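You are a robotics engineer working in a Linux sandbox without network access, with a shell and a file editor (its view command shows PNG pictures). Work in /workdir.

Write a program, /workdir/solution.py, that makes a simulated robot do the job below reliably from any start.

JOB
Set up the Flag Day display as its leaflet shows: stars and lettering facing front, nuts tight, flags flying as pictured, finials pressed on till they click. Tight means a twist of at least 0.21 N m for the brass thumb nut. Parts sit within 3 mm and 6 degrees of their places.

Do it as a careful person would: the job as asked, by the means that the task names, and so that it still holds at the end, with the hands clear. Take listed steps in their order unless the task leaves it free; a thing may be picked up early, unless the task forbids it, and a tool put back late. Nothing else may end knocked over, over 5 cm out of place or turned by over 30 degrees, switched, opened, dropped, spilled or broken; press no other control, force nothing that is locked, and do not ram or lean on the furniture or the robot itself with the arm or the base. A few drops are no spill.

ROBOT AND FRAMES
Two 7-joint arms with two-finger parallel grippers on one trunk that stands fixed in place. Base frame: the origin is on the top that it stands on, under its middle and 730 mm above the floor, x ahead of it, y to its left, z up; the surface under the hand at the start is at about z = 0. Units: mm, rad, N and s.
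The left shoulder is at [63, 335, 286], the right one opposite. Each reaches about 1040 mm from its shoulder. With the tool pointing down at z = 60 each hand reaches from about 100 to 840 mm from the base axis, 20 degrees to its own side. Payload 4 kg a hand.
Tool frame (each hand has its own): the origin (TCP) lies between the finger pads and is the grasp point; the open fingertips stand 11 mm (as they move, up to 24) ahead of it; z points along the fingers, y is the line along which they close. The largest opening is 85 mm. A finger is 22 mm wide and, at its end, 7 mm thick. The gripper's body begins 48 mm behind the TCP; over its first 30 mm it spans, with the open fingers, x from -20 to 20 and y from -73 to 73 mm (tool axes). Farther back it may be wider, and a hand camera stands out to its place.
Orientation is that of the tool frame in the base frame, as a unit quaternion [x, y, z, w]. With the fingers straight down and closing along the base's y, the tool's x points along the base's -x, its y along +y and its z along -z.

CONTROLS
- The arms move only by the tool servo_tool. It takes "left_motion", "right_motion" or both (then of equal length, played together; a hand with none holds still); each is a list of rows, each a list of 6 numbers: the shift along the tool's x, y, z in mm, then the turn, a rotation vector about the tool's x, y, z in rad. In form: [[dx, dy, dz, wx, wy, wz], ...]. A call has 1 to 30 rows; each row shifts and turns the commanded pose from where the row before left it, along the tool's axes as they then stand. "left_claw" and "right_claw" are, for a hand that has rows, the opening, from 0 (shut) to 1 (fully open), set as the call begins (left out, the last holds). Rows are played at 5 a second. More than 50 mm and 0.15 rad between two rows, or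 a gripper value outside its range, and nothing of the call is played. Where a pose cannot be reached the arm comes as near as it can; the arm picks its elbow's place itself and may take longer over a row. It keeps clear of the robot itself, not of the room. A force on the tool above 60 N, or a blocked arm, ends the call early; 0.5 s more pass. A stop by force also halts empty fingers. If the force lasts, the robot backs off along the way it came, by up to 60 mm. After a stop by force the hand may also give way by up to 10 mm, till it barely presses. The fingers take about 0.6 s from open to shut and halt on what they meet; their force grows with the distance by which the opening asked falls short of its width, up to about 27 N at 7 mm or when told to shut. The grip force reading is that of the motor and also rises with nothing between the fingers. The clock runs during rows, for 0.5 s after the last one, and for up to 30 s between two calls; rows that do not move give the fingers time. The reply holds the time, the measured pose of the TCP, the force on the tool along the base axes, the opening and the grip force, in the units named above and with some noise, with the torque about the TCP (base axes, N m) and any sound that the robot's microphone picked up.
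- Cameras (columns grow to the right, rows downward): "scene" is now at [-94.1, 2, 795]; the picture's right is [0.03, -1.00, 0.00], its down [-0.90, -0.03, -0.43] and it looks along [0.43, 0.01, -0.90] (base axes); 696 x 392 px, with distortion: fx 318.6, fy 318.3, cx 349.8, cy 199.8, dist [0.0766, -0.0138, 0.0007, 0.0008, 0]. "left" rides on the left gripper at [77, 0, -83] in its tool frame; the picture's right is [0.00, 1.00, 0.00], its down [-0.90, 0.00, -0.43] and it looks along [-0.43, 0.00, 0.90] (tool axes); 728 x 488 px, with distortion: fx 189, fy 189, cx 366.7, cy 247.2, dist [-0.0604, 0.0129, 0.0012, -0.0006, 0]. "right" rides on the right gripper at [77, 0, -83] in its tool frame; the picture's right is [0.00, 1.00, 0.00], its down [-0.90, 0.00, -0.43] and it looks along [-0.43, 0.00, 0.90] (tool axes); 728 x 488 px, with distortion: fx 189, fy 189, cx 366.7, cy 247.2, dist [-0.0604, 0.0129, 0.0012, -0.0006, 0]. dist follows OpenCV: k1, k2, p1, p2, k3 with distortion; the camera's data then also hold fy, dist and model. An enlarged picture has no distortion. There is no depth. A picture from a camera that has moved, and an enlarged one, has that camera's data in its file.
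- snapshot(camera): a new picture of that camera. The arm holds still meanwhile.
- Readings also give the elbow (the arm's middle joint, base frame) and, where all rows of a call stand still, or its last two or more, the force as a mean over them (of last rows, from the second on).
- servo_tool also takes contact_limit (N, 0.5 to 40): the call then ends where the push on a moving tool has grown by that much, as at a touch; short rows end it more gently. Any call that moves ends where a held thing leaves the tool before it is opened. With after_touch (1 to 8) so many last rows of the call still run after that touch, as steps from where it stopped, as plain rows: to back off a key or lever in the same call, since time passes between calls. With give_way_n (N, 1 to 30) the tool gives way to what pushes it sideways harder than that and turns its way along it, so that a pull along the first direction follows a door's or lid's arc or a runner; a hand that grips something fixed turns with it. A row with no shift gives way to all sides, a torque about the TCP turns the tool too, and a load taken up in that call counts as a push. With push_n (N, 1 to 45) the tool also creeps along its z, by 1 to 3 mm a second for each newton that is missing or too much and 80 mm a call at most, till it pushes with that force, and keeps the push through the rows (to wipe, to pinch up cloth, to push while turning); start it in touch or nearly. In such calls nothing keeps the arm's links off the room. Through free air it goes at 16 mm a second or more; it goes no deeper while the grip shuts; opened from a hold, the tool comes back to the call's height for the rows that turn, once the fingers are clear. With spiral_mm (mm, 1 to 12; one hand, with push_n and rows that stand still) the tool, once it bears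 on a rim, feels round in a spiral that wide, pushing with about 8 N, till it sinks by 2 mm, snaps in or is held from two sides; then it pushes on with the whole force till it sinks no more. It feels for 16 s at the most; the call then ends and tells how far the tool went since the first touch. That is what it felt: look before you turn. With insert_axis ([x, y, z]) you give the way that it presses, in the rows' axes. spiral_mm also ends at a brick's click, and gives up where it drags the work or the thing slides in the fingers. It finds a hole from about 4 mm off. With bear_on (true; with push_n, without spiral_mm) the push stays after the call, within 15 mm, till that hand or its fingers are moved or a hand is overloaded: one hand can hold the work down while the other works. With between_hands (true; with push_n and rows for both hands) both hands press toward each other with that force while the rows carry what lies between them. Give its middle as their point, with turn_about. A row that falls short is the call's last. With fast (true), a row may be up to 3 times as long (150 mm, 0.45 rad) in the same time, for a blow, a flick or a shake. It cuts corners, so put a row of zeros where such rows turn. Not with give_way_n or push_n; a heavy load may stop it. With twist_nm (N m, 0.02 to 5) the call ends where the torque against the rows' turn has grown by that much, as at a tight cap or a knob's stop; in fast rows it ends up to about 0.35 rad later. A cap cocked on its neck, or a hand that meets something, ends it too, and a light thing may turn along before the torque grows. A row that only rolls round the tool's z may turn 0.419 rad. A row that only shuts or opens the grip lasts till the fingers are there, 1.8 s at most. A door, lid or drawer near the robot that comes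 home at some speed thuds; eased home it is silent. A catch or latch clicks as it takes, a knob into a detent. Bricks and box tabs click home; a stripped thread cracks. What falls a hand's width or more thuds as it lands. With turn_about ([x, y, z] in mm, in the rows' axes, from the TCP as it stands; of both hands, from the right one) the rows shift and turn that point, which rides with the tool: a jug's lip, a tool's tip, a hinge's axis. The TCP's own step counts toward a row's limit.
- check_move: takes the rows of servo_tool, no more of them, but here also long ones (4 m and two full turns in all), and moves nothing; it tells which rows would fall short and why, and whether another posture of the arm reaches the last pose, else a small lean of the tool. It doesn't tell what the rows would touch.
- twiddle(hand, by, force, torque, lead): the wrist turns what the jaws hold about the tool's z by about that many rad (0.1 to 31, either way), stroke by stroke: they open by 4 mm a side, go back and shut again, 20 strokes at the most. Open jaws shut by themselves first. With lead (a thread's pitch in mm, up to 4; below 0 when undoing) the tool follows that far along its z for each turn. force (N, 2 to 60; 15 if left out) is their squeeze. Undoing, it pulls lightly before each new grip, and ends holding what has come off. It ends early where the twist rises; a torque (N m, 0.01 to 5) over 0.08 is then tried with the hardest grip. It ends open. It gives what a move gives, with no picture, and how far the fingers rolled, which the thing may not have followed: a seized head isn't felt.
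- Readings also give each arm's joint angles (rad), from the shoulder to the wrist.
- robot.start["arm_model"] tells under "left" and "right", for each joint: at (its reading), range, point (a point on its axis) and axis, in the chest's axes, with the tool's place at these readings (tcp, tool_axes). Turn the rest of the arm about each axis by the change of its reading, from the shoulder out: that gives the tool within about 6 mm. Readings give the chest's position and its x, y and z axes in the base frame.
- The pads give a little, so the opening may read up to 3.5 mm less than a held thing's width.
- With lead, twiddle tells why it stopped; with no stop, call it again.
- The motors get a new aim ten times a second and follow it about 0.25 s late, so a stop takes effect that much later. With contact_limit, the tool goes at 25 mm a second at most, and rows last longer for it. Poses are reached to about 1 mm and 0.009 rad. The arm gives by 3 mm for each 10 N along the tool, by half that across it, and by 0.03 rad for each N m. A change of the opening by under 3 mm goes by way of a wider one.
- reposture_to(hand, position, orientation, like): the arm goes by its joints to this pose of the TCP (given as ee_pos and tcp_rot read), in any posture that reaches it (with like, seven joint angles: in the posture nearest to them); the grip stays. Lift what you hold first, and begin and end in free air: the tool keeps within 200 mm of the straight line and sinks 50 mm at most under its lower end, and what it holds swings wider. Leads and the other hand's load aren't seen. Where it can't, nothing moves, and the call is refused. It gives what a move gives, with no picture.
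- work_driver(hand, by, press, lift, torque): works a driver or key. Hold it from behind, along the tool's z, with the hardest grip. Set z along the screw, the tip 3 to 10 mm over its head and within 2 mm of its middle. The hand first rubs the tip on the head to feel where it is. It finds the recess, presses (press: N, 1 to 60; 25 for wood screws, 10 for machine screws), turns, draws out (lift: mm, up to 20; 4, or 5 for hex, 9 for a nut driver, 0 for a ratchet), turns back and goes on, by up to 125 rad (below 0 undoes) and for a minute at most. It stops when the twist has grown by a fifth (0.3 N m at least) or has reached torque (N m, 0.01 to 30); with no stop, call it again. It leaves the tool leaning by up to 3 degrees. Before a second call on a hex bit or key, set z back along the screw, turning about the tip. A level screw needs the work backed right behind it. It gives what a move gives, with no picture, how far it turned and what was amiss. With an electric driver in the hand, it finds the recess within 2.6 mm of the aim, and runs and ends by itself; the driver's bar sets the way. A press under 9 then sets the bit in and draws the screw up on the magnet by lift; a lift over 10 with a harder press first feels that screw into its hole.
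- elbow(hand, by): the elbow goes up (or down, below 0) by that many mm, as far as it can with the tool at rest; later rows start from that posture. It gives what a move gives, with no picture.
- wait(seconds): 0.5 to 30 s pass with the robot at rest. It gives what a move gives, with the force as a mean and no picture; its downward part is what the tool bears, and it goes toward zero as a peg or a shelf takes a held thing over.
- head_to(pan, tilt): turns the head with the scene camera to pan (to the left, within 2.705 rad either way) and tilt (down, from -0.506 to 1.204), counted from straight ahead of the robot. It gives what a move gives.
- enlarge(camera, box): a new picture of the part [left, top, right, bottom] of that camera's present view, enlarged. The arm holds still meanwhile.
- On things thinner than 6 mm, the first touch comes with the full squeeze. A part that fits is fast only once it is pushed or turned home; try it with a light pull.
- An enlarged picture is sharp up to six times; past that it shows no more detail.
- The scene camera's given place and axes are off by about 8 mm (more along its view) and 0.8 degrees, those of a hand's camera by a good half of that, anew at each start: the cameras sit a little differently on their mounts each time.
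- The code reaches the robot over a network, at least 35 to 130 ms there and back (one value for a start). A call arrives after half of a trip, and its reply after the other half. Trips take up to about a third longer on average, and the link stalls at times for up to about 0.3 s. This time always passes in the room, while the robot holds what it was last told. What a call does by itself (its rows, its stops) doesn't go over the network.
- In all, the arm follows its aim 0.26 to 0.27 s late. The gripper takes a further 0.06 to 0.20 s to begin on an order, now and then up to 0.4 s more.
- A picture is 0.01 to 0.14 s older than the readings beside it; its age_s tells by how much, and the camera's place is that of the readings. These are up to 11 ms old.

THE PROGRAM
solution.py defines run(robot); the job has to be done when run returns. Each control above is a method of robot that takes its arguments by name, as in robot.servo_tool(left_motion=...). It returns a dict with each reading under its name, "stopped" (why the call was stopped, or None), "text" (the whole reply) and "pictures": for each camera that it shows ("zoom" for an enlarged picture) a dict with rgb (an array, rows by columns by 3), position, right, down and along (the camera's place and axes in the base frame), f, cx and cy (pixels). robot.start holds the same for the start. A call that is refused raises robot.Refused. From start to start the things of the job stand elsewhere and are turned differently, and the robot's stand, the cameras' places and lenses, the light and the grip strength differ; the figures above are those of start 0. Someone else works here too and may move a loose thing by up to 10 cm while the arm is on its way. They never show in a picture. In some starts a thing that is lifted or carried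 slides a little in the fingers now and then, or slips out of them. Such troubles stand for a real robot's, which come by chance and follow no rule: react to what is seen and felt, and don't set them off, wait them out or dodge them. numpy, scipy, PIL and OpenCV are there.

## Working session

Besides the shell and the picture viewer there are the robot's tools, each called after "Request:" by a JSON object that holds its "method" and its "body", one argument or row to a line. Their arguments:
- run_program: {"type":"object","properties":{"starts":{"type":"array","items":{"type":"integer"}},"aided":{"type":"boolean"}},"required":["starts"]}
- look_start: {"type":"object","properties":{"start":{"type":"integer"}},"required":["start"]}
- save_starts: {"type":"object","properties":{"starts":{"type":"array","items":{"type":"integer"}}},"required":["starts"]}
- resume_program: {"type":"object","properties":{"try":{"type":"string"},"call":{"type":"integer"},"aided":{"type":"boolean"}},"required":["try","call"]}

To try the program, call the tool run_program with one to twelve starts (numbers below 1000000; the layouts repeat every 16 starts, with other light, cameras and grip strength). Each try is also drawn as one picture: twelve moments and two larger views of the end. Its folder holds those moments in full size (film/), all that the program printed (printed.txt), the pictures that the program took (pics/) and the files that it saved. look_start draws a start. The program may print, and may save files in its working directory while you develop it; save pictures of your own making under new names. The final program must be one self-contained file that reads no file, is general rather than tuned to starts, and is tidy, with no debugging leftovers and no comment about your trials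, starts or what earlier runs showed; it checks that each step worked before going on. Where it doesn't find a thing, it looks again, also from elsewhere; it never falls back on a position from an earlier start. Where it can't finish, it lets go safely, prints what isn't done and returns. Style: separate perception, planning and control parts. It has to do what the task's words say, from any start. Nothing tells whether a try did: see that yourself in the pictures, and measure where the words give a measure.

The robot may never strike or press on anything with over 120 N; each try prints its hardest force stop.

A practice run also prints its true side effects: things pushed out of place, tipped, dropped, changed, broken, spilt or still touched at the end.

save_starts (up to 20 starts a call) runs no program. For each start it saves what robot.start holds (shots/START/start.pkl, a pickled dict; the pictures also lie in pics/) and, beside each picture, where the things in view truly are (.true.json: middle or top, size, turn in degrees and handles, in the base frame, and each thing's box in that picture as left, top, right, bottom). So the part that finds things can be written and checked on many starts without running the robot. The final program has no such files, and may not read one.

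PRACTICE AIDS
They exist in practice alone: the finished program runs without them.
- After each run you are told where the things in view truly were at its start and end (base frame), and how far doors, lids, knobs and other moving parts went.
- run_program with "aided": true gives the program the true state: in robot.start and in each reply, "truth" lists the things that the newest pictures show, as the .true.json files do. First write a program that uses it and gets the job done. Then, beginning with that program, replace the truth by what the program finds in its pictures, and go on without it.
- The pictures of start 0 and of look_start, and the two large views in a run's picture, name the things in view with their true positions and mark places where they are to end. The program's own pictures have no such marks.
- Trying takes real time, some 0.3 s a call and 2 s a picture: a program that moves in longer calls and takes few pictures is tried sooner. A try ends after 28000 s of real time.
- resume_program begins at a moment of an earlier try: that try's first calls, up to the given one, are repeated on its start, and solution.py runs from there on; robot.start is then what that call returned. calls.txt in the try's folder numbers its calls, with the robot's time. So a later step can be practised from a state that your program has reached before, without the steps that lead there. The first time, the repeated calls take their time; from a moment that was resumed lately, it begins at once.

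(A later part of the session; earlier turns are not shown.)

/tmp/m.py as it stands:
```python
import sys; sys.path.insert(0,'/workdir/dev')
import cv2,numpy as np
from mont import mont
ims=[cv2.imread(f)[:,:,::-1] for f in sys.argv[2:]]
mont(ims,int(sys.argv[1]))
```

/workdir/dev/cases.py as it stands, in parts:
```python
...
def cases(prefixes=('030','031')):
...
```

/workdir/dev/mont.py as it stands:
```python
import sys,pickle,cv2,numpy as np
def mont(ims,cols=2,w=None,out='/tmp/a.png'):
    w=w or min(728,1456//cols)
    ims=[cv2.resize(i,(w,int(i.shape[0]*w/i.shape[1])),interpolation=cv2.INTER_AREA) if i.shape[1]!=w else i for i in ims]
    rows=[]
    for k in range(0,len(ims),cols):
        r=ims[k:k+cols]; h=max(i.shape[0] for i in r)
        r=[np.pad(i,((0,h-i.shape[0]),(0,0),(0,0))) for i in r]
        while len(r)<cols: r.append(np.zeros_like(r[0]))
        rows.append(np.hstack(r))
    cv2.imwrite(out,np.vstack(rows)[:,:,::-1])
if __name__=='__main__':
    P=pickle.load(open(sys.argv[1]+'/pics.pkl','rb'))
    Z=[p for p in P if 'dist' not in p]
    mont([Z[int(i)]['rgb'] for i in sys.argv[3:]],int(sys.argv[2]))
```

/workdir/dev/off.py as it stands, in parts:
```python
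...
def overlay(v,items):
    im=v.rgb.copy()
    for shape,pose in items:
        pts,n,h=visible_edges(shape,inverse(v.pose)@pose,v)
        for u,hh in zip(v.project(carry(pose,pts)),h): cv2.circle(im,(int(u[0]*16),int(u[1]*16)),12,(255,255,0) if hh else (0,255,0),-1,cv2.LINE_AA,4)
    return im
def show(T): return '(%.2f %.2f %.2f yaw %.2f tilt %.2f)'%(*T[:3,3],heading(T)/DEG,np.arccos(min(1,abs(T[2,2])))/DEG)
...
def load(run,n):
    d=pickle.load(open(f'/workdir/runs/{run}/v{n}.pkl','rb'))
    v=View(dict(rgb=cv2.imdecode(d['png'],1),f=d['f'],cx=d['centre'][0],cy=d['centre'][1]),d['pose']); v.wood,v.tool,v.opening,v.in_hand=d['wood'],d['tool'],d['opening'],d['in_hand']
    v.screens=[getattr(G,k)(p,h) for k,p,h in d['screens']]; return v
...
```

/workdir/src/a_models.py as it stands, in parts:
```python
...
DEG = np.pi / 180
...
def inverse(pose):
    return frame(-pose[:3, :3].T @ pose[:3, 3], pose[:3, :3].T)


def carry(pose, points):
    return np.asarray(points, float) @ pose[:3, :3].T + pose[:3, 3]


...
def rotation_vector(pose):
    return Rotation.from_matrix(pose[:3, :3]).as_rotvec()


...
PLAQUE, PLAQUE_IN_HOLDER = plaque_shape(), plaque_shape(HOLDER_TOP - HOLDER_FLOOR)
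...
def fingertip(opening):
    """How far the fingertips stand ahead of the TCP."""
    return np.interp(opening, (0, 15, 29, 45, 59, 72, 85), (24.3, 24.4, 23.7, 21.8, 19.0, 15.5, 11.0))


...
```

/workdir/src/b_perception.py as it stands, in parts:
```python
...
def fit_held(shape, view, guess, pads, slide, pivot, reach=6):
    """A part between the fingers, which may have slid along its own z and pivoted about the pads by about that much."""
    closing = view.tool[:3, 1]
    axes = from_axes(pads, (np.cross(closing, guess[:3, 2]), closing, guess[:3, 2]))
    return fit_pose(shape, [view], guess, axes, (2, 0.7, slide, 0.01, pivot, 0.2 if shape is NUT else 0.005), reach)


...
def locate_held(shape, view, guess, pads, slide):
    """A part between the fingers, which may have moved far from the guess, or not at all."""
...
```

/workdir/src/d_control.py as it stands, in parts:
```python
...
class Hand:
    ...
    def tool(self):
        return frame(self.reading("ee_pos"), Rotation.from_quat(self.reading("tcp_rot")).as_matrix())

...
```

```bash
cd /workdir/runs/034_start2; awk '/^14[2-9] |^15[0-2] /{p=1} /^153 /{p=0} p' log.txt | cut -c1-200 | head -24; echo ...; awk '/^21[2-9] /{p=1} /^266 /{p=0} p' log.txt | grep -v 'repos\|enlar\|checkp' | cut -c1-190
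```

```text
142 enlar {'right' 'box': [308 211 429 293]}
* inspect left nut <354.96 30.90 43.80 | 0.00 0.00 -117.34> fit[sup 0.99/0.97 n 121 v [-0.07  0.24  0.52] mr [  -3.3    2.9 -169.4] sd [0.35 0.07 0.64]] @o014
  truth {'name': 'brass thumb nut', 'centre': [355.0, 31.0, 51.0], 'size': [28.0, 28.0, 14.0], 'yaw': 98.0, 'tilt': 0, 'foot_top_z': [44.0, 58.0]}
# checkpoint 142
* plan right nut right 0.17 <-0.00 0.00 26.75 | 180.00 0.00 180.00>
143 servo {claw: 0.47} 2r0 r t328 p[355.7 31.7 124.5] F[0.0 1.0 0.7] w40.1 g0 
144 repos  r t336 p[485.1 84.7 111.7] F[0.2 -0.3 -0.9] w40.1 g0 dq0.05 
145 servo  3r[-0.1 -0.03 30.0] r t337 p[485.1 85.6 83.3] F[-0.4 0.4 0.1] w40.1 g0 
146 enlar {'right' 'box': [307 209 428 290]}
* pick right nut <485.20 84.74 -0.00 | 0.00 0.00 6.60> fit[sup 0.99/0.97 n 121 v [ 0.25 -0.25  0.  ] mr [  0.    0.  -29.2] sd [0.03 0.03 0.  ]] @o015
147 servo {lim: 6.0} 13r[-0.22 -0.28 55.0] r t340 p[486.2 85.0 27.6] F[0.3 0.5 0.5] w40.1 g0 
148 servo {claw: 0.0} 3r0 r t342 p[486.2 85.0 27.6] F[0.6 0.0 -0.3] w0.0 g23 
* SETBACK the fingers missed the part for the right nut
149 servo {claw: 0.39} 2r0 r t344 p[486.2 85.0 27.6] F[0.4 0.4 0.3] w33.1 g0 
150 servo {lim: 10.0} 9r[0.0 0.0 -40.0] r t346 p[484.6 84.9 67.4] F[-0.1 0.5 -0.5] w33.1 g0 
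# checkpoint 150
151 servo {claw: 1.0} 2r0 r t348 p[484.6 84.8 67.1] F[-0.2 1.0 -0.1] w85.3 g0 
152 servo  3r[0.91 0.39 -30.35] r t349 p[484.1 84.8 98.2] F[-0.2 0.0 0.3] w85.3 g0 
...
212 servo  2r[14.98 0.02 25.98] r t500 p[476.1 23.8 114.9] F[0.2 -0.3 -0.6] w17.9 g0 
* pick plaque <470.47 -26.68 5.00 | 0.00 0.00 -98.00> fit[sup 0.92/0.00 n 140 v [0.31 1.44 0.  ] mr [ 0.   0.  -1.7] sd [0.03 0.1  0.  ]] @o021
214 servo {lim: 6.0} 13r[28.77 0.19 46.9] r t503 p[478.1 24.8 59.9] F[-0.2 -0.2 -0.2] w17.9 g0 
215 servo {claw: 0.0} 3r0 r t505 p[478.1 24.8 59.9] F[0.7 -0.5 -0.3] w6.0 g31 
216 servo  5r[-20.0 0.0 -34.64] r t506 p[477.7 23.7 101.6] F[0.7 -0.3 -0.1] w6.0 g32 
* TEST DROP 5 0
217 servo  2r[-2.5 0.0 -4.33] r t507 p[478.0 24.7 105.4] F[0.2 0.0 0.3] w6.0 g31 
218 servo {claw: 0.14} 2r0 r t508 p[478.0 24.7 105.2] F[0.6 0.4 0.5] w11.8 g0 
219 servo {claw: 0.0} 3r0 r t510 p[477.9 24.7 105.1] F[0.6 0.8 -0.8] w0.0 g27 
220 servo  4r[-29.74 -0.07 -52.12] r t512 p[477.8 26.3 164.3] F[0.3 0.3 0.2] w0.0 g26 
222 servo  5r[49.98 0.02 86.6] r t516 p[306.1 -18.0 93.5] F[0.5 0.2 0.1] w0.0 g27 
* setback while seating: the plaque slipped out of the fingers
* SETBACK the plaque slipped out of the fingers
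223 servo {claw: 0.13} 2r0 r t517 p[306.2 -17.0 93.3] F[0.0 0.0 -0.5] w10.7 g0 
224 servo {lim: 10.0} 9r[-20.0 0.0 -34.64] r t520 p[304.6 -18.8 131.6] F[0.6 0.6 0.7] w10.7 g0 
225 servo {claw: 1.0} 2r0 r t521 p[304.6 -18.9 131.3] F[0.1 -0.2 0.1] w84.8 g0 
* seen finial <188.99 16.03 0.00 | 0.00 0.00 0.00> fit[sup 0.83/0.00 n 24 v [-0.59  0.41  0.  ] mr [0. 0. 0.] sd [0.29 0.21 0.  ]]
* seen finial <194.99 -50.99 0.00 | 0.00 0.00 0.00> fit[sup 0.97/0.67 n 28 v [-0.79 -0.22  0.  ] mr [0. 0. 0.] sd [0.29 0.23 0.  ]]
* seen finial <220.49 -162.15 0.00 | 0.00 0.00 0.00> fit[sup 0.96/0.89 n 27 v [0.15 0.28 0.  ] mr [0. 0. 0.] sd [0.26 0.35 0.  ]]
* seen finial <250.94 38.62 0.00 | 0.00 0.00 0.00> fit[sup 0.90/0.33 n 27 v [-0.6   0.55  0.  ] mr [0. 0. 0.] sd [0.27 0.26 0.  ]]
* seen finial <250.61 -36.26 0.00 | 0.00 0.00 0.00> fit[sup 0.94/0.88 n 31 v [-0.23  0.01  0.  ] mr [0. 0. 0.] sd [0.27 0.25 0.  ]]
* seen plaque <474.25 -23.95 5.00 | 0.00 0.00 76.88> fit[sup 0.80/0.59 n 35 v [2.65 0.93 0.  ] mr [   0.     0.  -124.2] sd [0.36 0.61 0.  ]]
* seen finial <250.45 38.81 0.00 | 0.00 0.00 0.00> fit[sup 0.89/0.67 n 25 v [-0.48  0.08  0.  ] mr [0. 0. 0.] sd [0.28 0.31 0.  ]]
* seen finial <188.29 16.38 0.00 | 0.00 0.00 0.00> fit[sup 0.89/0.75 n 24 v [-0.05 -0.11  0.  ] mr [0. 0. 0.] sd [0.21 0.29 0.  ]]
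* seen finial <194.51 -50.71 0.00 | 0.00 0.00 0.00> fit[sup 0.97/0.89 n 38 v [-0.46  0.11  0.  ] mr [0. 0. 0.] sd [0.27 0.27 0.  ]]
* seen finial <250.09 -35.96 0.00 | 0.00 0.00 0.00> fit[sup 1.00/1.00 n 28 v [-0.13  0.17  0.  ] mr [0. 0. 0.] sd [0.31 0.26 0.  ]]
* seen finial <219.53 -161.98 0.00 | 0.00 0.00 0.00> fit[sup 0.90/0.75 n 26 v [-0.26  0.05  0.  ] mr [0. 0. 0.] sd [0.33 0.37 0.  ]]
* seen finial <250.79 -36.13 0.00 | 0.00 0.00 0.00> fit[sup 1.00/1.00 n 30 v [-0.67  0.2   0.  ] mr [0. 0. 0.] sd [0.25 0.16 0.  ]]
* seen finial <220.67 -161.98 0.00 | 0.00 0.00 0.00> fit[sup 1.00/1.00 n 29 v [ 0.4  -0.03  0.  ] mr [0. 0. 0.] sd [0.25 0.2  0.  ]]
* seen plaque <471.33 -22.52 5.00 | 0.00 0.00 80.50> fit[sup 0.98/1.00 n 51 v [0.6  1.44 0.  ] mr [  0.   0. -61.] sd [0.2 0.7 0. ]]
* seen plaque <448.39 -364.11 5.00 | 0.00 0.00 98.96> fit[sup 0.94/0.88 n 34 v [-1.52  5.46  0.  ] mr [ 0.   0.  51.7] sd [0.37 1.41 0.  ]]
* seen finial <194.50 -50.97 0.00 | 0.00 0.00 0.00> fit[sup 0.96/0.90 n 27 v [-0.03  0.13  0.  ] mr [0. 0. 0.] sd [0.27 0.4  0.  ]]
* seen finial <220.01 -162.63 0.00 | 0.00 0.00 0.00> fit[sup 0.93/0.80 n 28 v [0.22 0.21 0.  ] mr [0. 0. 0.] sd [0.3  0.52 0.  ]]
* seen finial <188.33 16.50 0.00 | 0.00 0.00 0.00> fit[sup 0.97/0.90 n 28 v [-0.52 -0.68  0.  ] mr [0. 0. 0.] sd [0.27 0.36 0.  ]]
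* seen finial <250.24 -36.28 0.00 | 0.00 0.00 0.00> fit[sup 1.00/1.00 n 29 v [-0.38 -0.28  0.  ] mr [0. 0. 0.] sd [0.33 0.4  0.  ]]
* seen finial <250.47 38.85 0.00 | 0.00 0.00 0.00> fit[sup 0.93/0.50 n 26 v [-0.19  0.06  0.  ] mr [0. 0. 0.] sd [0.38 0.37 0.  ]]
* seen finial <189.27 16.59 0.00 | 0.00 0.00 0.00> fit[sup 0.90/0.85 n 28 v [-0.1   0.08  0.  ] mr [0. 0. 0.] sd [0.25 0.19 0.  ]]
* seen finial <195.36 -50.52 0.00 | 0.00 0.00 0.00> fit[sup 1.00/1.00 n 30 v [0.19 0.26 0.  ] mr [0. 0. 0.] sd [0.25 0.25 0.  ]]
* seen finial <224.29 -155.69 7.50 | 0.00 88.60 -122.06> fit[sup 0.96/0.90 n 23 v [1.  0.6 0. ] mr [  0.   0. -36.] sd [0.44 0.55 0.  ]]
* seen finial <251.56 39.00 0.00 | 0.00 0.00 0.00> fit[sup 1.00/1.00 n 28 v [ 0.21 -0.04  0.  ] mr [0. 0. 0.] sd [0.26 0.21 0.  ]]
* seen finial <250.91 -35.81 0.00 | 0.00 0.00 0.00> fit[sup 0.97/0.67 n 28 v [-0.04 -0.3   0.  ] mr [0. 0. 0.] sd [0.26 0.27 0.  ]]
* seen plaque <471.23 -24.59 5.00 | 0.00 0.00 80.92> fit[sup 0.90/0.78 n 38 v [-0.06  0.29  0.  ] mr [  0.    0.  -53.7] sd [0.26 0.82 0.  ]]
* plan plaque right 1.04 <-50.17 0.00 55.08 | 180.00 30.00 180.00>
236 servo {claw: 0.21} 2r0 r t544 p[467.7 85.1 246.6] F[0.0 0.1 -0.8] w18.2 g0 
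* pick plaque <471.23 -24.59 5.00 | 0.00 0.00 -99.08> fit[sup 0.92/0.00 n 140 v [-0.53  1.05  0.  ] mr [0.  0.  8.6] sd [0.04 0.11 0.  ]] @o022
239 servo {lim: 6.0} 13r[28.31 -1.09 47.15] r t553 p[478.4 27.3 59.5] F[-0.6 -0.2 -0.3] w18.2 g0 
240 servo {claw: 0.0} 3r0 r t554 p[478.4 27.3 59.6] F[0.8 0.2 0.2] w6.1 g32 
241 servo  6r[-20.0 0.0 -34.64] r t556 p[478.1 25.8 100.3] F[-0.6 0.3 0.0] w6.1 g31 
242 servo  4r[-30.33 -0.05 -52.01] r t558 p[478.8 26.1 160.5] F[-0.3 -0.6 -0.4] w6.1 g32 
244 servo  5r[49.98 0.02 86.6] r t562 p[305.8 -16.1 89.0] F[-0.9 -0.1 0.5] w6.1 g32 
* in hand <18.12 -0.14 7.72 | 0.00 -10.91 -0.82> fit[sup 0.84/0.70 n 111 v [0.69 0.73 1.69] mr [ -2.7   6.2 -14. ] sd [1.4  0.06 1.51]] @o023
246 servo  5r[-46.5 0.69 -84.69] r t570 p[306.6 -16.2 186.6] F[0.5 0.3 -0.5] w6.1 g31 
248 servo  5r[32.68 -0.25 94.5] r t573 p[304.0 -9.5 97.8] F[-0.1 0.4 0.0] w6.1 g32 
* in hand <0.16 -0.11 -0.12 | 0.13 0.14 -0.17> fit[sup 0.80/0.60 n 116 v [ 0.27 -0.05  0.01] mr [ 2.3  2.4 -3. ] sd [0.22 0.11 0.1 ]] @o024
* base [-0.47, -0.01, 0.0] fit[sup 0.99/0.95 n 146 v [-0.43 -0.01  0.  ] mr [ 0.  0. -1.] sd [0.03 0.06 0.  ]] @o025
251 servo {lim: 4.0} 5r[9.03 0.13 16.26] r t575 p[304.0 -6.7 78.8] F[-0.2 -0.1 0.4] w6.1 g31 
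252 servo {lim: 3.0} 16r[3.13 -0.0 8.97] r t578 p[304.0 -8.8 69.5] F[-0.5 -0.5 -0.1] w6.1 g32 
* enter [0.0, 0.0] <-0.01 -0.36 5.63 | -0.20 0.22 -0.13>
253 servo {lim: 4.0} 2r[-0.25 -0.19 0.64] r t579 p[304.0 -8.9 69.6] F[-0.7 -1.5 -0.4] w6.1 g32 
254 servo {lim: 2.5} 15r[9.43 0.18 -4.44] r t583 p[303.0 1.1 68.8] F[0.7 -0.9 -0.3] w6.1 g32  row 15 (right) TOUCH
* drawn <-4.65 -0.36 10.32 | 0.13 -5.94 -0.10>
255 servo {lim: 4.0} 9r[-5.1 -0.11 5.0] r t584 p[303.1 0.8 69.5] F[-0.6 -0.9 1.8] w6.1 g32  row 3 (right) TOUCH
256 servo {lim: 2.5} 2r[0.59 0.01 -0.27] r t585 p[303.4 0.9 69.4] F[-0.2 -1.5 3.1] w6.1 g32 
* drawn <-5.28 -0.24 9.88 | -0.10 -5.03 -0.13>
257 servo {claw: 0.13} 2r0 r t586 p[303.0 2.0 68.5] F[-0.5 0.1 -0.7] w11.1 g0 
258 servo  6r[-23.05 -0.07 -49.94] r t588 p[303.7 1.8 123.5] F[-0.6 -0.4 -0.3] w11.1 g0 
* inspect plaque <307.57 -69.41 5.80 | 0.00 0.00 -87.34> fit[sup 0.62/0.45 n 95 v [-0.04 -0.69  8.02] mr [-13.   49.6   0. ] sd [1.92 0.11 1.34]] @o026
  truth {'name': 'flag day plaque', 'centre': [306.0, -46.0, 35.0], 'size': [100.0, 6.0, 42.0], 'yaw': -87.0, 'tilt': 9, 'foot_top_z': [6.0, 64.0]}
* MISPLACED <-0.04 -0.69 8.02 | -0.74 2.84 -0.02>
* SETBACK the plaque sits askew
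260 servo {claw: 0.19} 2r0 r t590 p[303.7 1.8 123.3] F[-0.2 -0.5 -0.7] w15.9 g0 
261 servo {lim: 10.0} 9r[-16.76 -0.05 -36.32] r t592 p[303.0 -0.5 164.0] F[-0.6 0.7 0.3] w15.9 g0 
* plan standing plaque right 0.94 <-46.32 0.00 52.87 | 180.00 20.00 180.00>
262 servo {claw: 0.21} 2r0 r t596 p[303.0 -0.5 163.8] F[-0.3 0.1 0.7] w17.8 g0 
264 servo  2r[8.83 0.41 28.66] r t598 p[307.5 -29.1 123.3] F[-0.3 -0.7 0.6] w17.8 g0 
* pick plaque <306.88 -69.40 13.82 | -0.74 2.84 -87.36> fit[sup 0.57/0.00 n 96 v [0.18 1.92 0.  ] mr [ 0.  0. 10.] sd [0.05 0.11 0.  ]] @o027
* SETBACK the part for the plaque is not where it was
```

```bash
cd /workdir/runs/034_start2; python3 /tmp/m.py 2 o022.jpg o023.jpg o024.jpg o026.jpg
```

```text
(no output)
```

View /tmp/a.png

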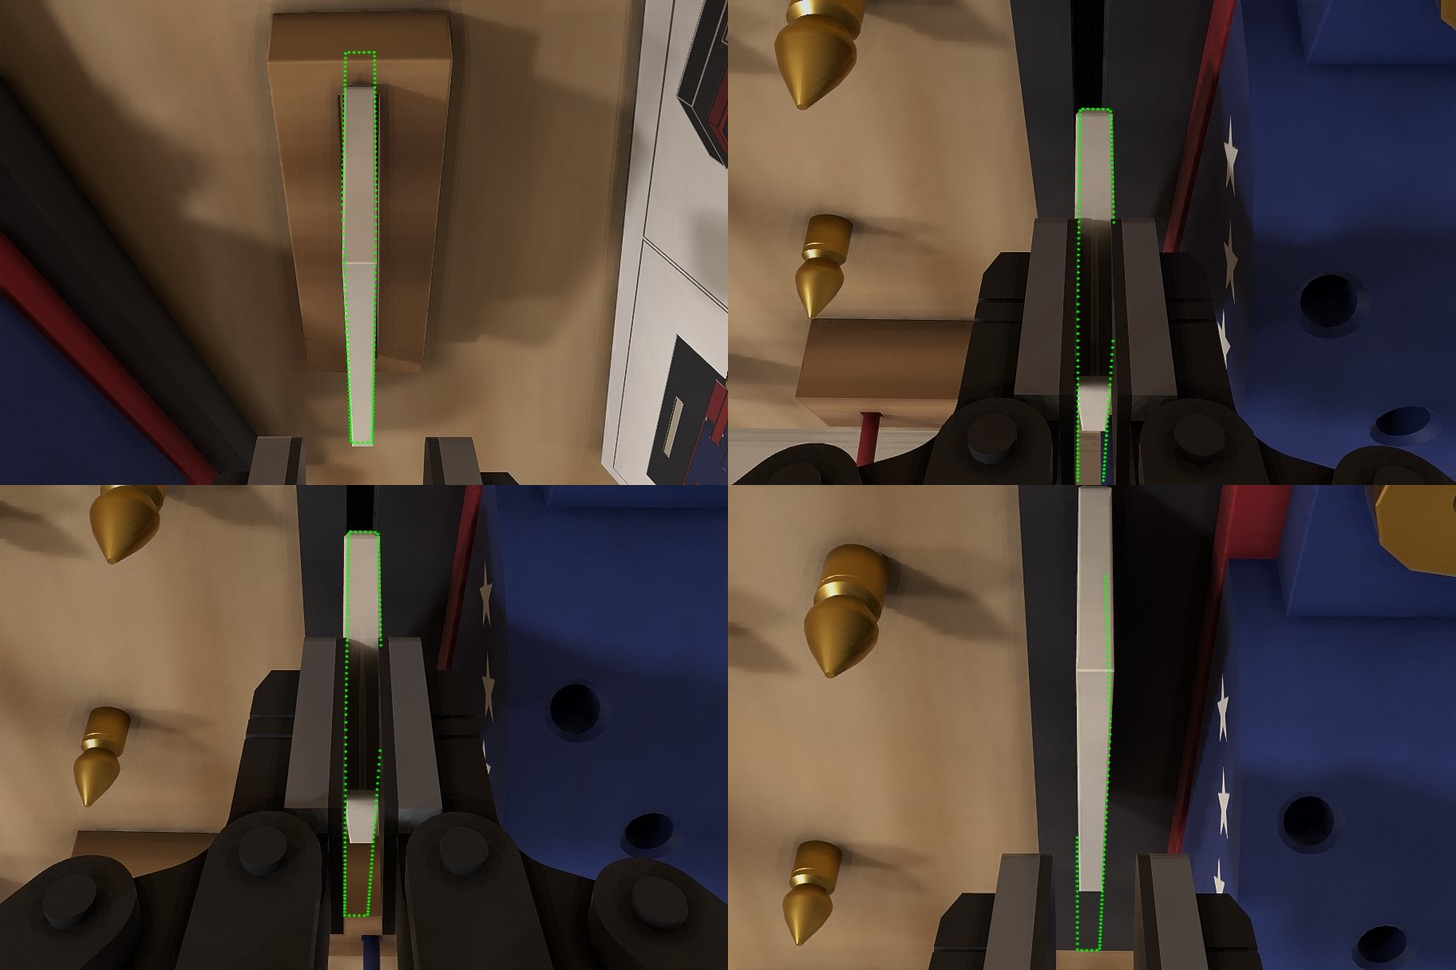

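```bash
cd /workdir/dev; cat > t41.py <<'E'
from cases import *
import sys
cs=[c for c in cases(('030','031','032','034')) if c.kind=='in hand' and c.step.shape is PLAQUE and c.k==0]
ims=[]
for c in cs:
    v=load(c.run,c.n); guess=v.tool@v.in_hand; pads=carry(v.tool,(fingertip(6)-8)*Z)
    a=fit_held(PLAQUE,v,guess,pads,2.0,0.06); b=fit_held(PLAQUE,v,guess,pads,0.1,0.02); f=locate_held(PLAQUE,v,guess,pads,2.0)
    d=lambda f:'%.2f/%.2f n%d [%s] %.1f'%(f.support,f.weakest,f.count,' '.join('%.1f'%x for x in (inverse(guess)@f.pose)[:3,3]),rotation_vector(inverse(guess)@f.pose)[1]/DEG)
    print(c.name,np.round(c.grip[:3,3]),'|',d(a),'|',d(b),'|',d(f))
    ims.append(overlay(v,[(PLAQUE,a.pose)]))
for k,im in enumerate(ims): cv2.imwrite('/tmp/p%02d.png'%k,im[:,200:530,::-1])
E
python3 t41.py; cat /tmp/m.py; python3 /tmp/m.py 6 /tmp/p??.png
```

```text
import sys; sys.path.insert(0,'/workdir/dev')
import cv2,numpy as np
from mont import mont
ims=[cv2.imread(f)[:,:,::-1] for f in sys.argv[2:]]
mont(ims,int(sys.argv[1]))Traceback (most recent call last):
  File "/workdir/dev/t41.py", line 3, in <module>
    cs=[c for c in cases(('030','031','032','034')) if c.kind=='in hand' and c.step.shape is PLAQUE and c.k==0]
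                   ~~~~~^^^^^^^^^^^^^^^^^^^^^^^^^^^
  File "/workdir/dev/cases.py", line 13, in cases
    elif m:=re.match(r'\* plan (.*) (left|right) [\d.]+ <(.*?)>',l): step=steps[m[1]]; grip=pose_of(m[3]); first={}
                                                                          ~~~~~^^^^^^
KeyError: 'standing plaque'
[ WARN:0@0.011] global loadsave.cpp:275 findDecoder imread_('/tmp/p??.png'): can't open/read file: check file path/integrity
Traceback (most recent call last):
  File "/tmp/m.py", line 4, in <module>
    ims=[cv2.imread(f)[:,:,::-1] for f in sys.argv[2:]]
         ~~~~~~~~~~~~~^^^^^^^^^^
TypeError: 'NoneType' object is not subscriptable
```

View /tmp/a.png

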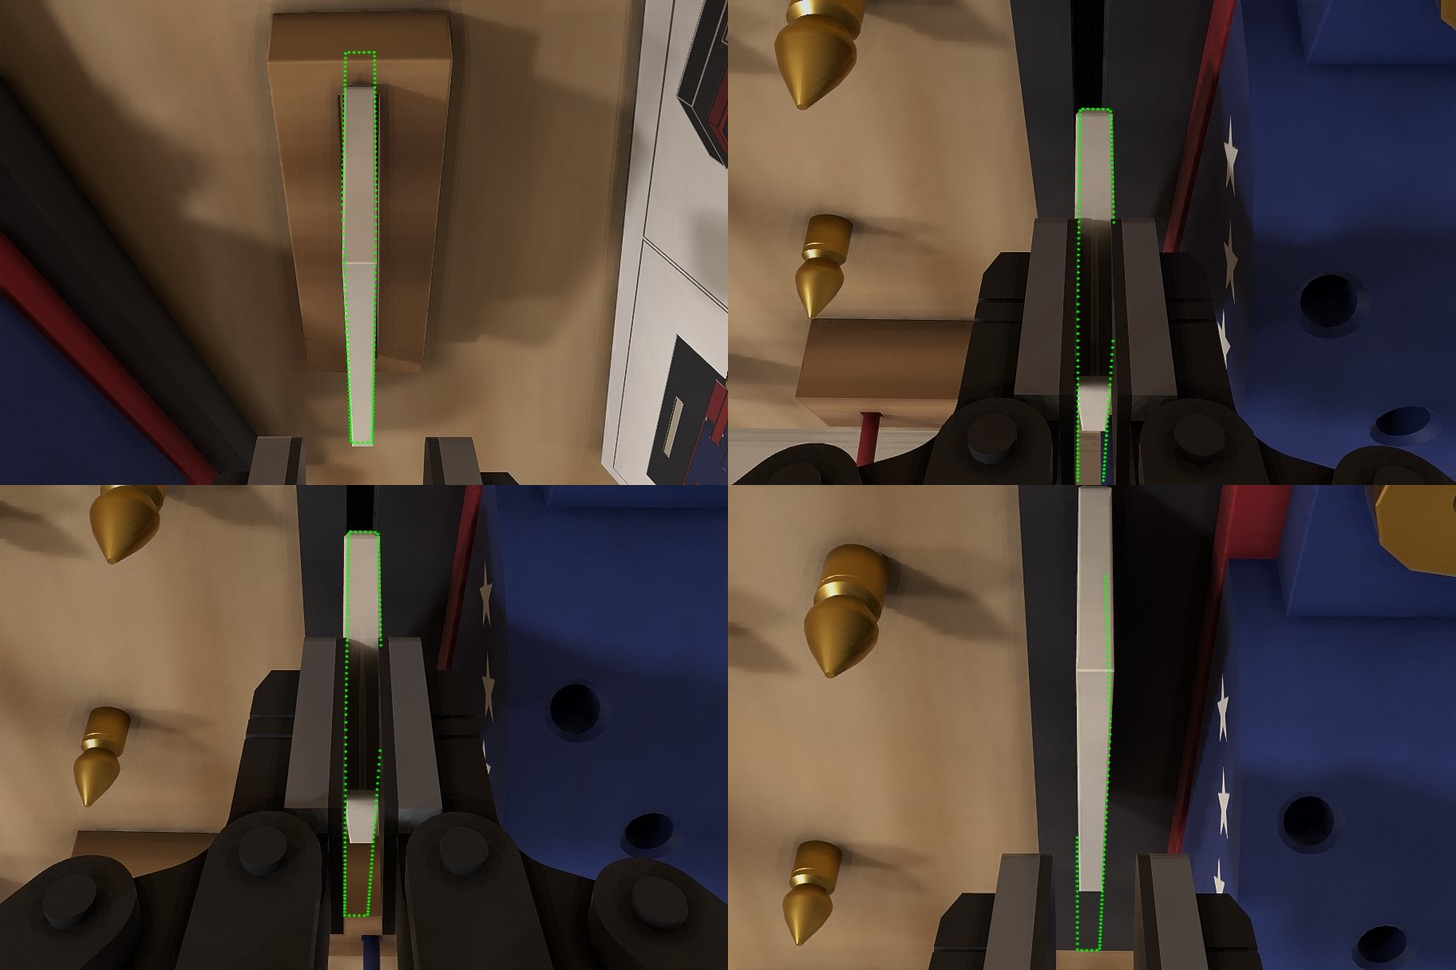

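```bash
cd /workdir/dev; sed -i "s/step=steps\[m\[1\]\]; grip/step=steps[m[1].replace('standing ','')]; grip/" cases.py; python3 t41.py && python3 /tmp/m.py 6 /tmp/p??.png; cat mont.py
```

```text
30/1:185 plaque [-50.   0.  55.] | 0.91/0.86 n137 [2.2 0.4 0.8] 0.1 | 0.90/0.86 n135 [3.2 0.4 0.2] -0.3 | 0.90/0.86 n135 [3.2 0.4 0.2] -0.3
30/2:183 plaque [-50.   0.  55.] | 0.83/0.74 n142 [1.2 0.9 0.8] 0.3 | 0.82/0.74 n141 [2.7 0.9 0.1] -0.2 | 0.82/0.74 n141 [2.7 0.9 0.1] -0.2
30/4:186 plaque [50. -0. 55.] | 0.80/0.67 n114 [-0.6 -0.5 -0.2] 0.8 | 0.79/0.66 n114 [0.4 -0.5 0.3] 0.4 | 0.79/0.66 n114 [0.4 -0.5 0.3] 0.4
30/5:254 plaque [-50.   0.  55.] | 0.88/0.71 n94 [2.5 0.7 1.2] -0.8 | 0.98/0.86 n84 [3.2 0.8 0.5] -0.6 | 0.98/0.86 n84 [3.2 0.8 0.5] -0.6
31/11:202 plaque [50. -0. 55.] | 0.60/0.38 n105 [-0.0 0.0 0.4] -0.0 | 0.61/0.38 n106 [-0.6 0.0 0.1] 0.2 | 0.79/0.62 n126 [-9.2 -0.7 -4.2] 3.8
31/35:201 plaque [-50.   0.  55.] | 0.81/0.74 n118 [1.3 0.4 1.0] 0.5 | 0.82/0.80 n119 [3.2 0.4 0.1] -0.2 | 0.82/0.80 n119 [3.2 0.4 0.1] -0.2
31/6:223 plaque [50. -0. 55.] | 0.78/0.72 n137 [0.4 0.5 0.3] -0.1 | 0.80/0.72 n141 [-0.1 0.5 0.0] 0.0 | 0.80/0.72 n141 [-0.1 0.5 0.0] 0.0
31/6:349 plaque [50. -0. 55.] | 0.65/0.62 n118 [-2.2 -0.1 2.6] 3.3 | 0.73/0.69 n133 [-2.3 0.1 2.5] 3.3 | 0.91/0.86 n87 [23.3 -0.4 -26.3] -26.5
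31/6:376 plaque [42. -0. 58.] | 0.88/0.85 n153 [-0.2 0.3 0.3] -0.5 | 0.89/0.87 n155 [-0.6 0.3 -0.1] -0.2 | 0.89/0.87 n155 [-0.6 0.3 -0.1] -0.2
31/6:396 plaque [38. -0. 50.] | 0.79/0.63 n103 [-1.3 0.2 -0.1] 1.4 | 0.80/0.65 n103 [-0.7 0.2 0.0] 0.1 | 0.80/0.65 n103 [-0.7 0.2 0.0] 0.1
31/6:419 plaque [-30.   0.  50.] | 0.88/0.78 n122 [-1.7 -0.4 -1.7] 2.1 | 0.88/0.78 n125 [-0.8 -0.5 -0.5] 0.9 | 0.88/0.78 n125 [-0.8 -0.5 -0.5] 0.9
32/10:185 plaque [-50.   0.  55.] | 0.86/0.83 n138 [1.3 -0.1 1.1] 0.5 | 0.82/0.71 n132 [3.1 -0.1 0.1] -0.2 | 0.82/0.71 n132 [3.1 -0.1 0.1] -0.2
32/12:189 plaque [-50.   0.  55.] | 0.63/0.36 n101 [1.5 0.4 1.1] 0.4 | 0.61/0.34 n98 [3.4 0.4 0.2] -0.2 | 0.78/0.25 n107 [4.2 -0.2 -7.9] 8.1
32/8:242 plaque [-50.   0.  55.] | 0.81/0.79 n130 [1.4 -0.5 0.6] 0.1 | 0.78/0.71 n124 [2.2 -0.5 0.2] -0.2 | 0.78/0.71 n124 [2.2 -0.5 0.2] -0.2
32/9:184 plaque [-50.   0.  55.] | 0.86/0.67 n96 [1.6 1.0 0.5] 0.7 | 0.81/0.67 n89 [2.9 1.0 -0.2] 0.2 | 0.81/0.67 n89 [2.9 1.0 -0.2] 0.2
34/14:215 plaque [-50.   0.  55.] | 0.78/0.61 n98 [1.9 -0.4 0.3] 0.4 | 0.71/0.47 n99 [2.8 -0.3 -0.1] 0.2 | 0.71/0.47 n99 [2.8 -0.3 -0.1] 0.2
34/2:245 plaque [-50.   0.  55.] | 0.57/0.00 n91 [0.6 0.2 0.2] -0.2 | 0.57/0.00 n91 [0.7 0.2 0.2] -0.2 | 0.85/0.70 n112 [18.1 -0.1 7.7] -10.9
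34/7:221 plaque [-50.   0.  55.] | 0.81/0.77 n85 [1.8 -0.2 -0.1] -0.5 | 0.82/0.77 n85 [1.2 -0.2 0.1] -0.1 | 0.82/0.77 n85 [1.2 -0.2 0.1] -0.1
import sys,pickle,cv2,numpy as np
def mont(ims,cols=2,w=None,out='/tmp/a.png'):
    w=w or min(728,1456//cols)
    ims=[cv2.resize(i,(w,int(i.shape[0]*w/i.shape[1])),interpolation=cv2.INTER_AREA) if i.shape[1]!=w else i for i in ims]
    rows=[]
    for k in range(0,len(ims),cols):
        r=ims[k:k+cols]; h=max(i.shape[0] for i in r)
        r=[np.pad(i,((0,h-i.shape[0]),(0,0),(0,0))) for i in r]
        while len(r)<cols: r.append(np.zeros_like(r[0]))
        rows.append(np.hstack(r))
    cv2.imwrite(out,np.vstack(rows)[:,:,::-1])
if __name__=='__main__':
    P=pickle.load(open(sys.argv[1]+'/pics.pkl','rb'))
    Z=[p for p in P if 'dist' not in p]
    mont([Z[int(i)]['rgb'] for i in sys.argv[3:]],int(sys.argv[2]))
```

View /tmp/a.png

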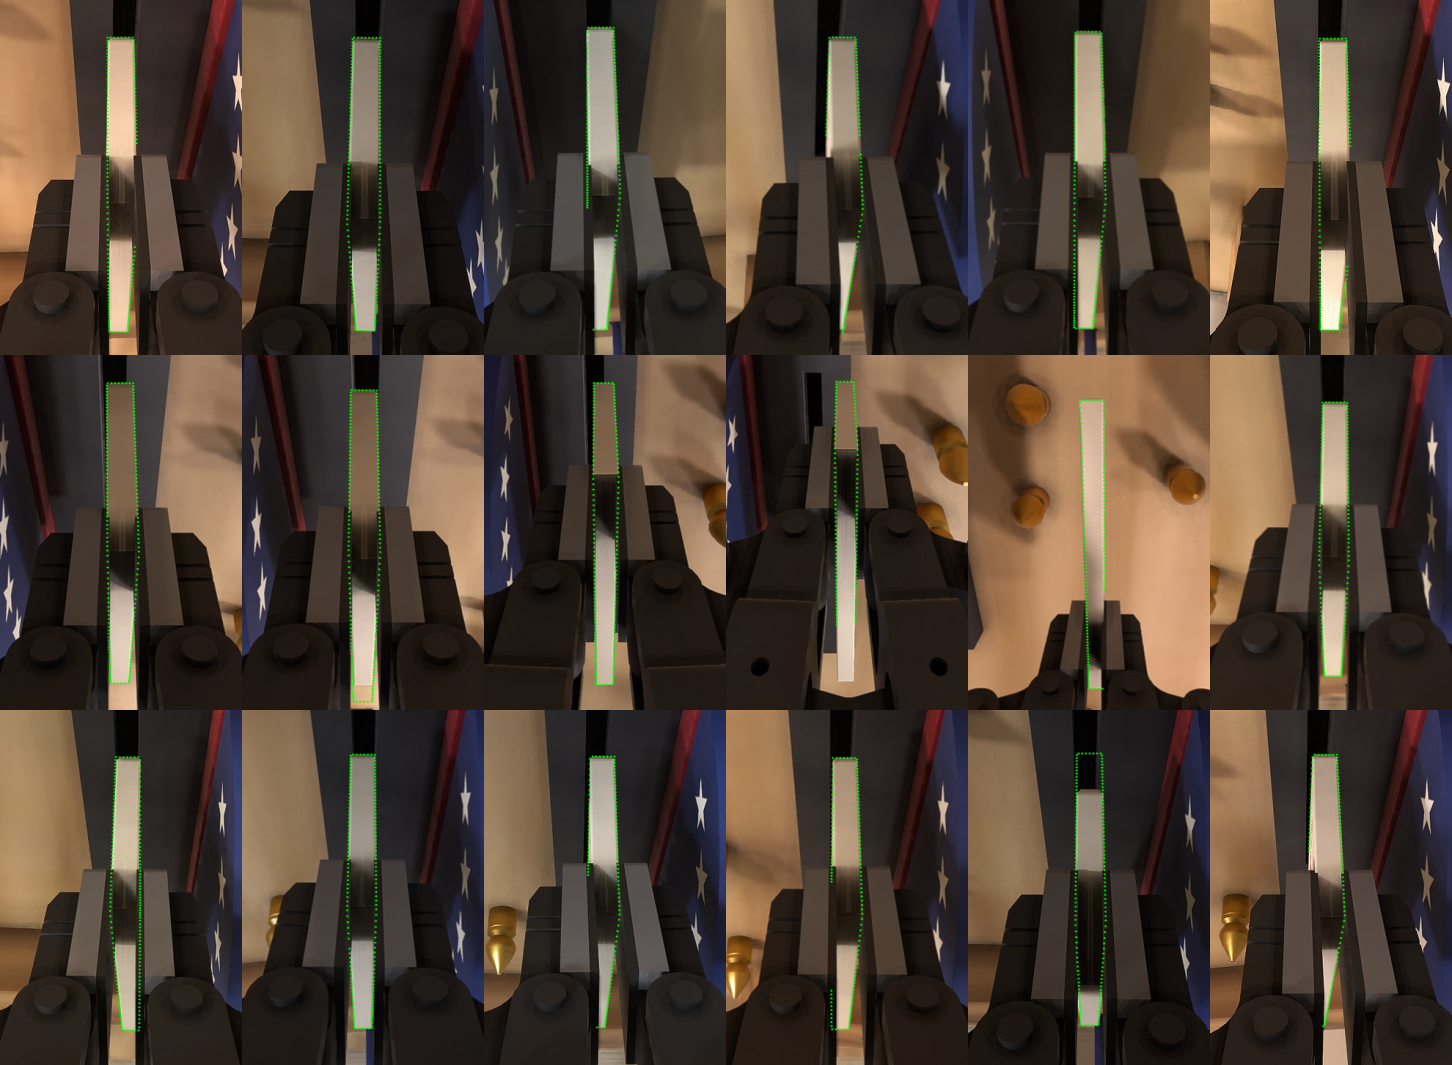

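```bash
cd /workdir/runs/034_start2; ls pics | head -3; ls pics | wc -l; ls pics | grep true | head -2; grep -n '^2[234][0-9]\b' calls.txt | head -3 | cut -c1-150; awk '/^236 /{p=1} /^246 /{p=0} p' log.txt | grep 'repos\|enlar' | cut -c1-150; cd ../../dev; cat > /tmp/t.py <<'E'
from off import *
for k,n in enumerate((213,238)):
    v=load('034_start2',n); cv2.imwrite('/tmp/q%d.png'%k,v.rgb[:,180:540,::-1]); print(show(v.tool))
for k,(r,n) in enumerate((('034_start2',245),('030_start2',183))):
    v=load(r,n); cv2.imwrite('/tmp/q%d.png'%(k+2),(255*(v.rgb[:,180:540,::-1]/255)**0.6).astype(np.uint8))
E
PYTHONPATH=. python3 /tmp/t.py; python3 /tmp/m.py 4 /tmp/q?.png
```

```text
000_left.json
000_left.png
000_right.json
138
220:220 511.7 s servo_tool
221:221 514.3 s reposture_to
222:222 515.9 s servo_tool
237 repos  r t549 p[478.8 25.2 115.1] F[0.4 -0.8 -0.3] w18.2 g0 dq0.00 
238 enlar {'right' 'box': [283 172 455 287]}
243 repos  r t560 p[304.5 -18.0 193.3] F[-1.0 -0.1 -0.2] w6.1 g32 dq0.00 
245 enlar {'right' 'box': [281 222 456 340]}Traceback (most recent call last):
  File "/tmp/t.py", line 1, in <module>
    from off import *
  File "/workdir/dev/off.py", line 3, in <module>
    exec(compile(''.join(open(f).read() for f in sorted(glob.glob('/workdir/src/[a-e]_*.py'))),'src','exec'),G.__dict__)
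    ~~~~^^^^^^^^^^^^^^^^^^^^^^^^^^^^^^^^^^^^^^^^^^^^^^^^^^^^^^^^^^^^^^^^^^^^^^^^^^^^^^^^^^^^^^^^^^^^^^^^^^^^^^^^^^^^^^^^
  File "src", line 11, in <module>
ModuleNotFoundError: No module named 'cv2'
[ WARN:0@0.014] global loadsave.cpp:275 findDecoder imread_('/tmp/q?.png'): can't open/read file: check file path/integrity
Traceback (most recent call last):
  File "/tmp/m.py", line 4, in <module>
    ims=[cv2.imread(f)[:,:,::-1] for f in sys.argv[2:]]
         ~~~~~~~~~~~~~^^^^^^^^^^
TypeError: 'NoneType' object is not subscriptable
```

View /tmp/a.png

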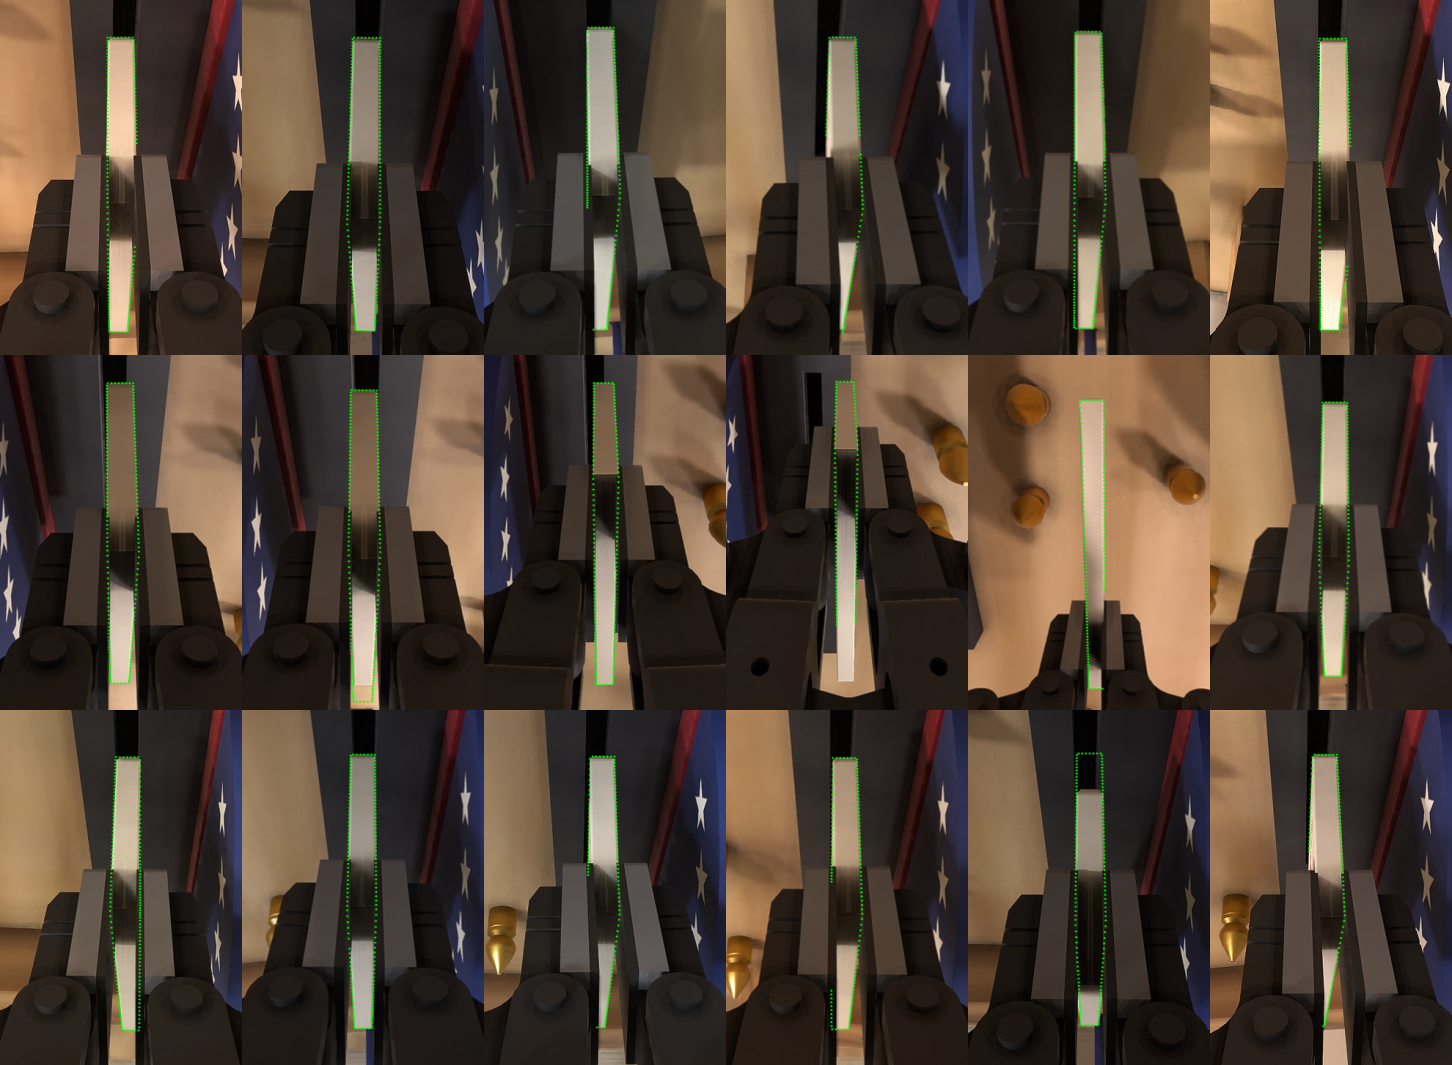

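```bash
cd /workdir/dev; cp /tmp/t.py t0.py; python3 t0.py && python3 /tmp/m.py 4 /tmp/q?.png && echo ok
```

```text
(476.10 23.80 114.90 yaw 82.01 tilt 30.01)
(478.80 25.20 115.10 yaw 81.27 tilt 30.05)
ok
```

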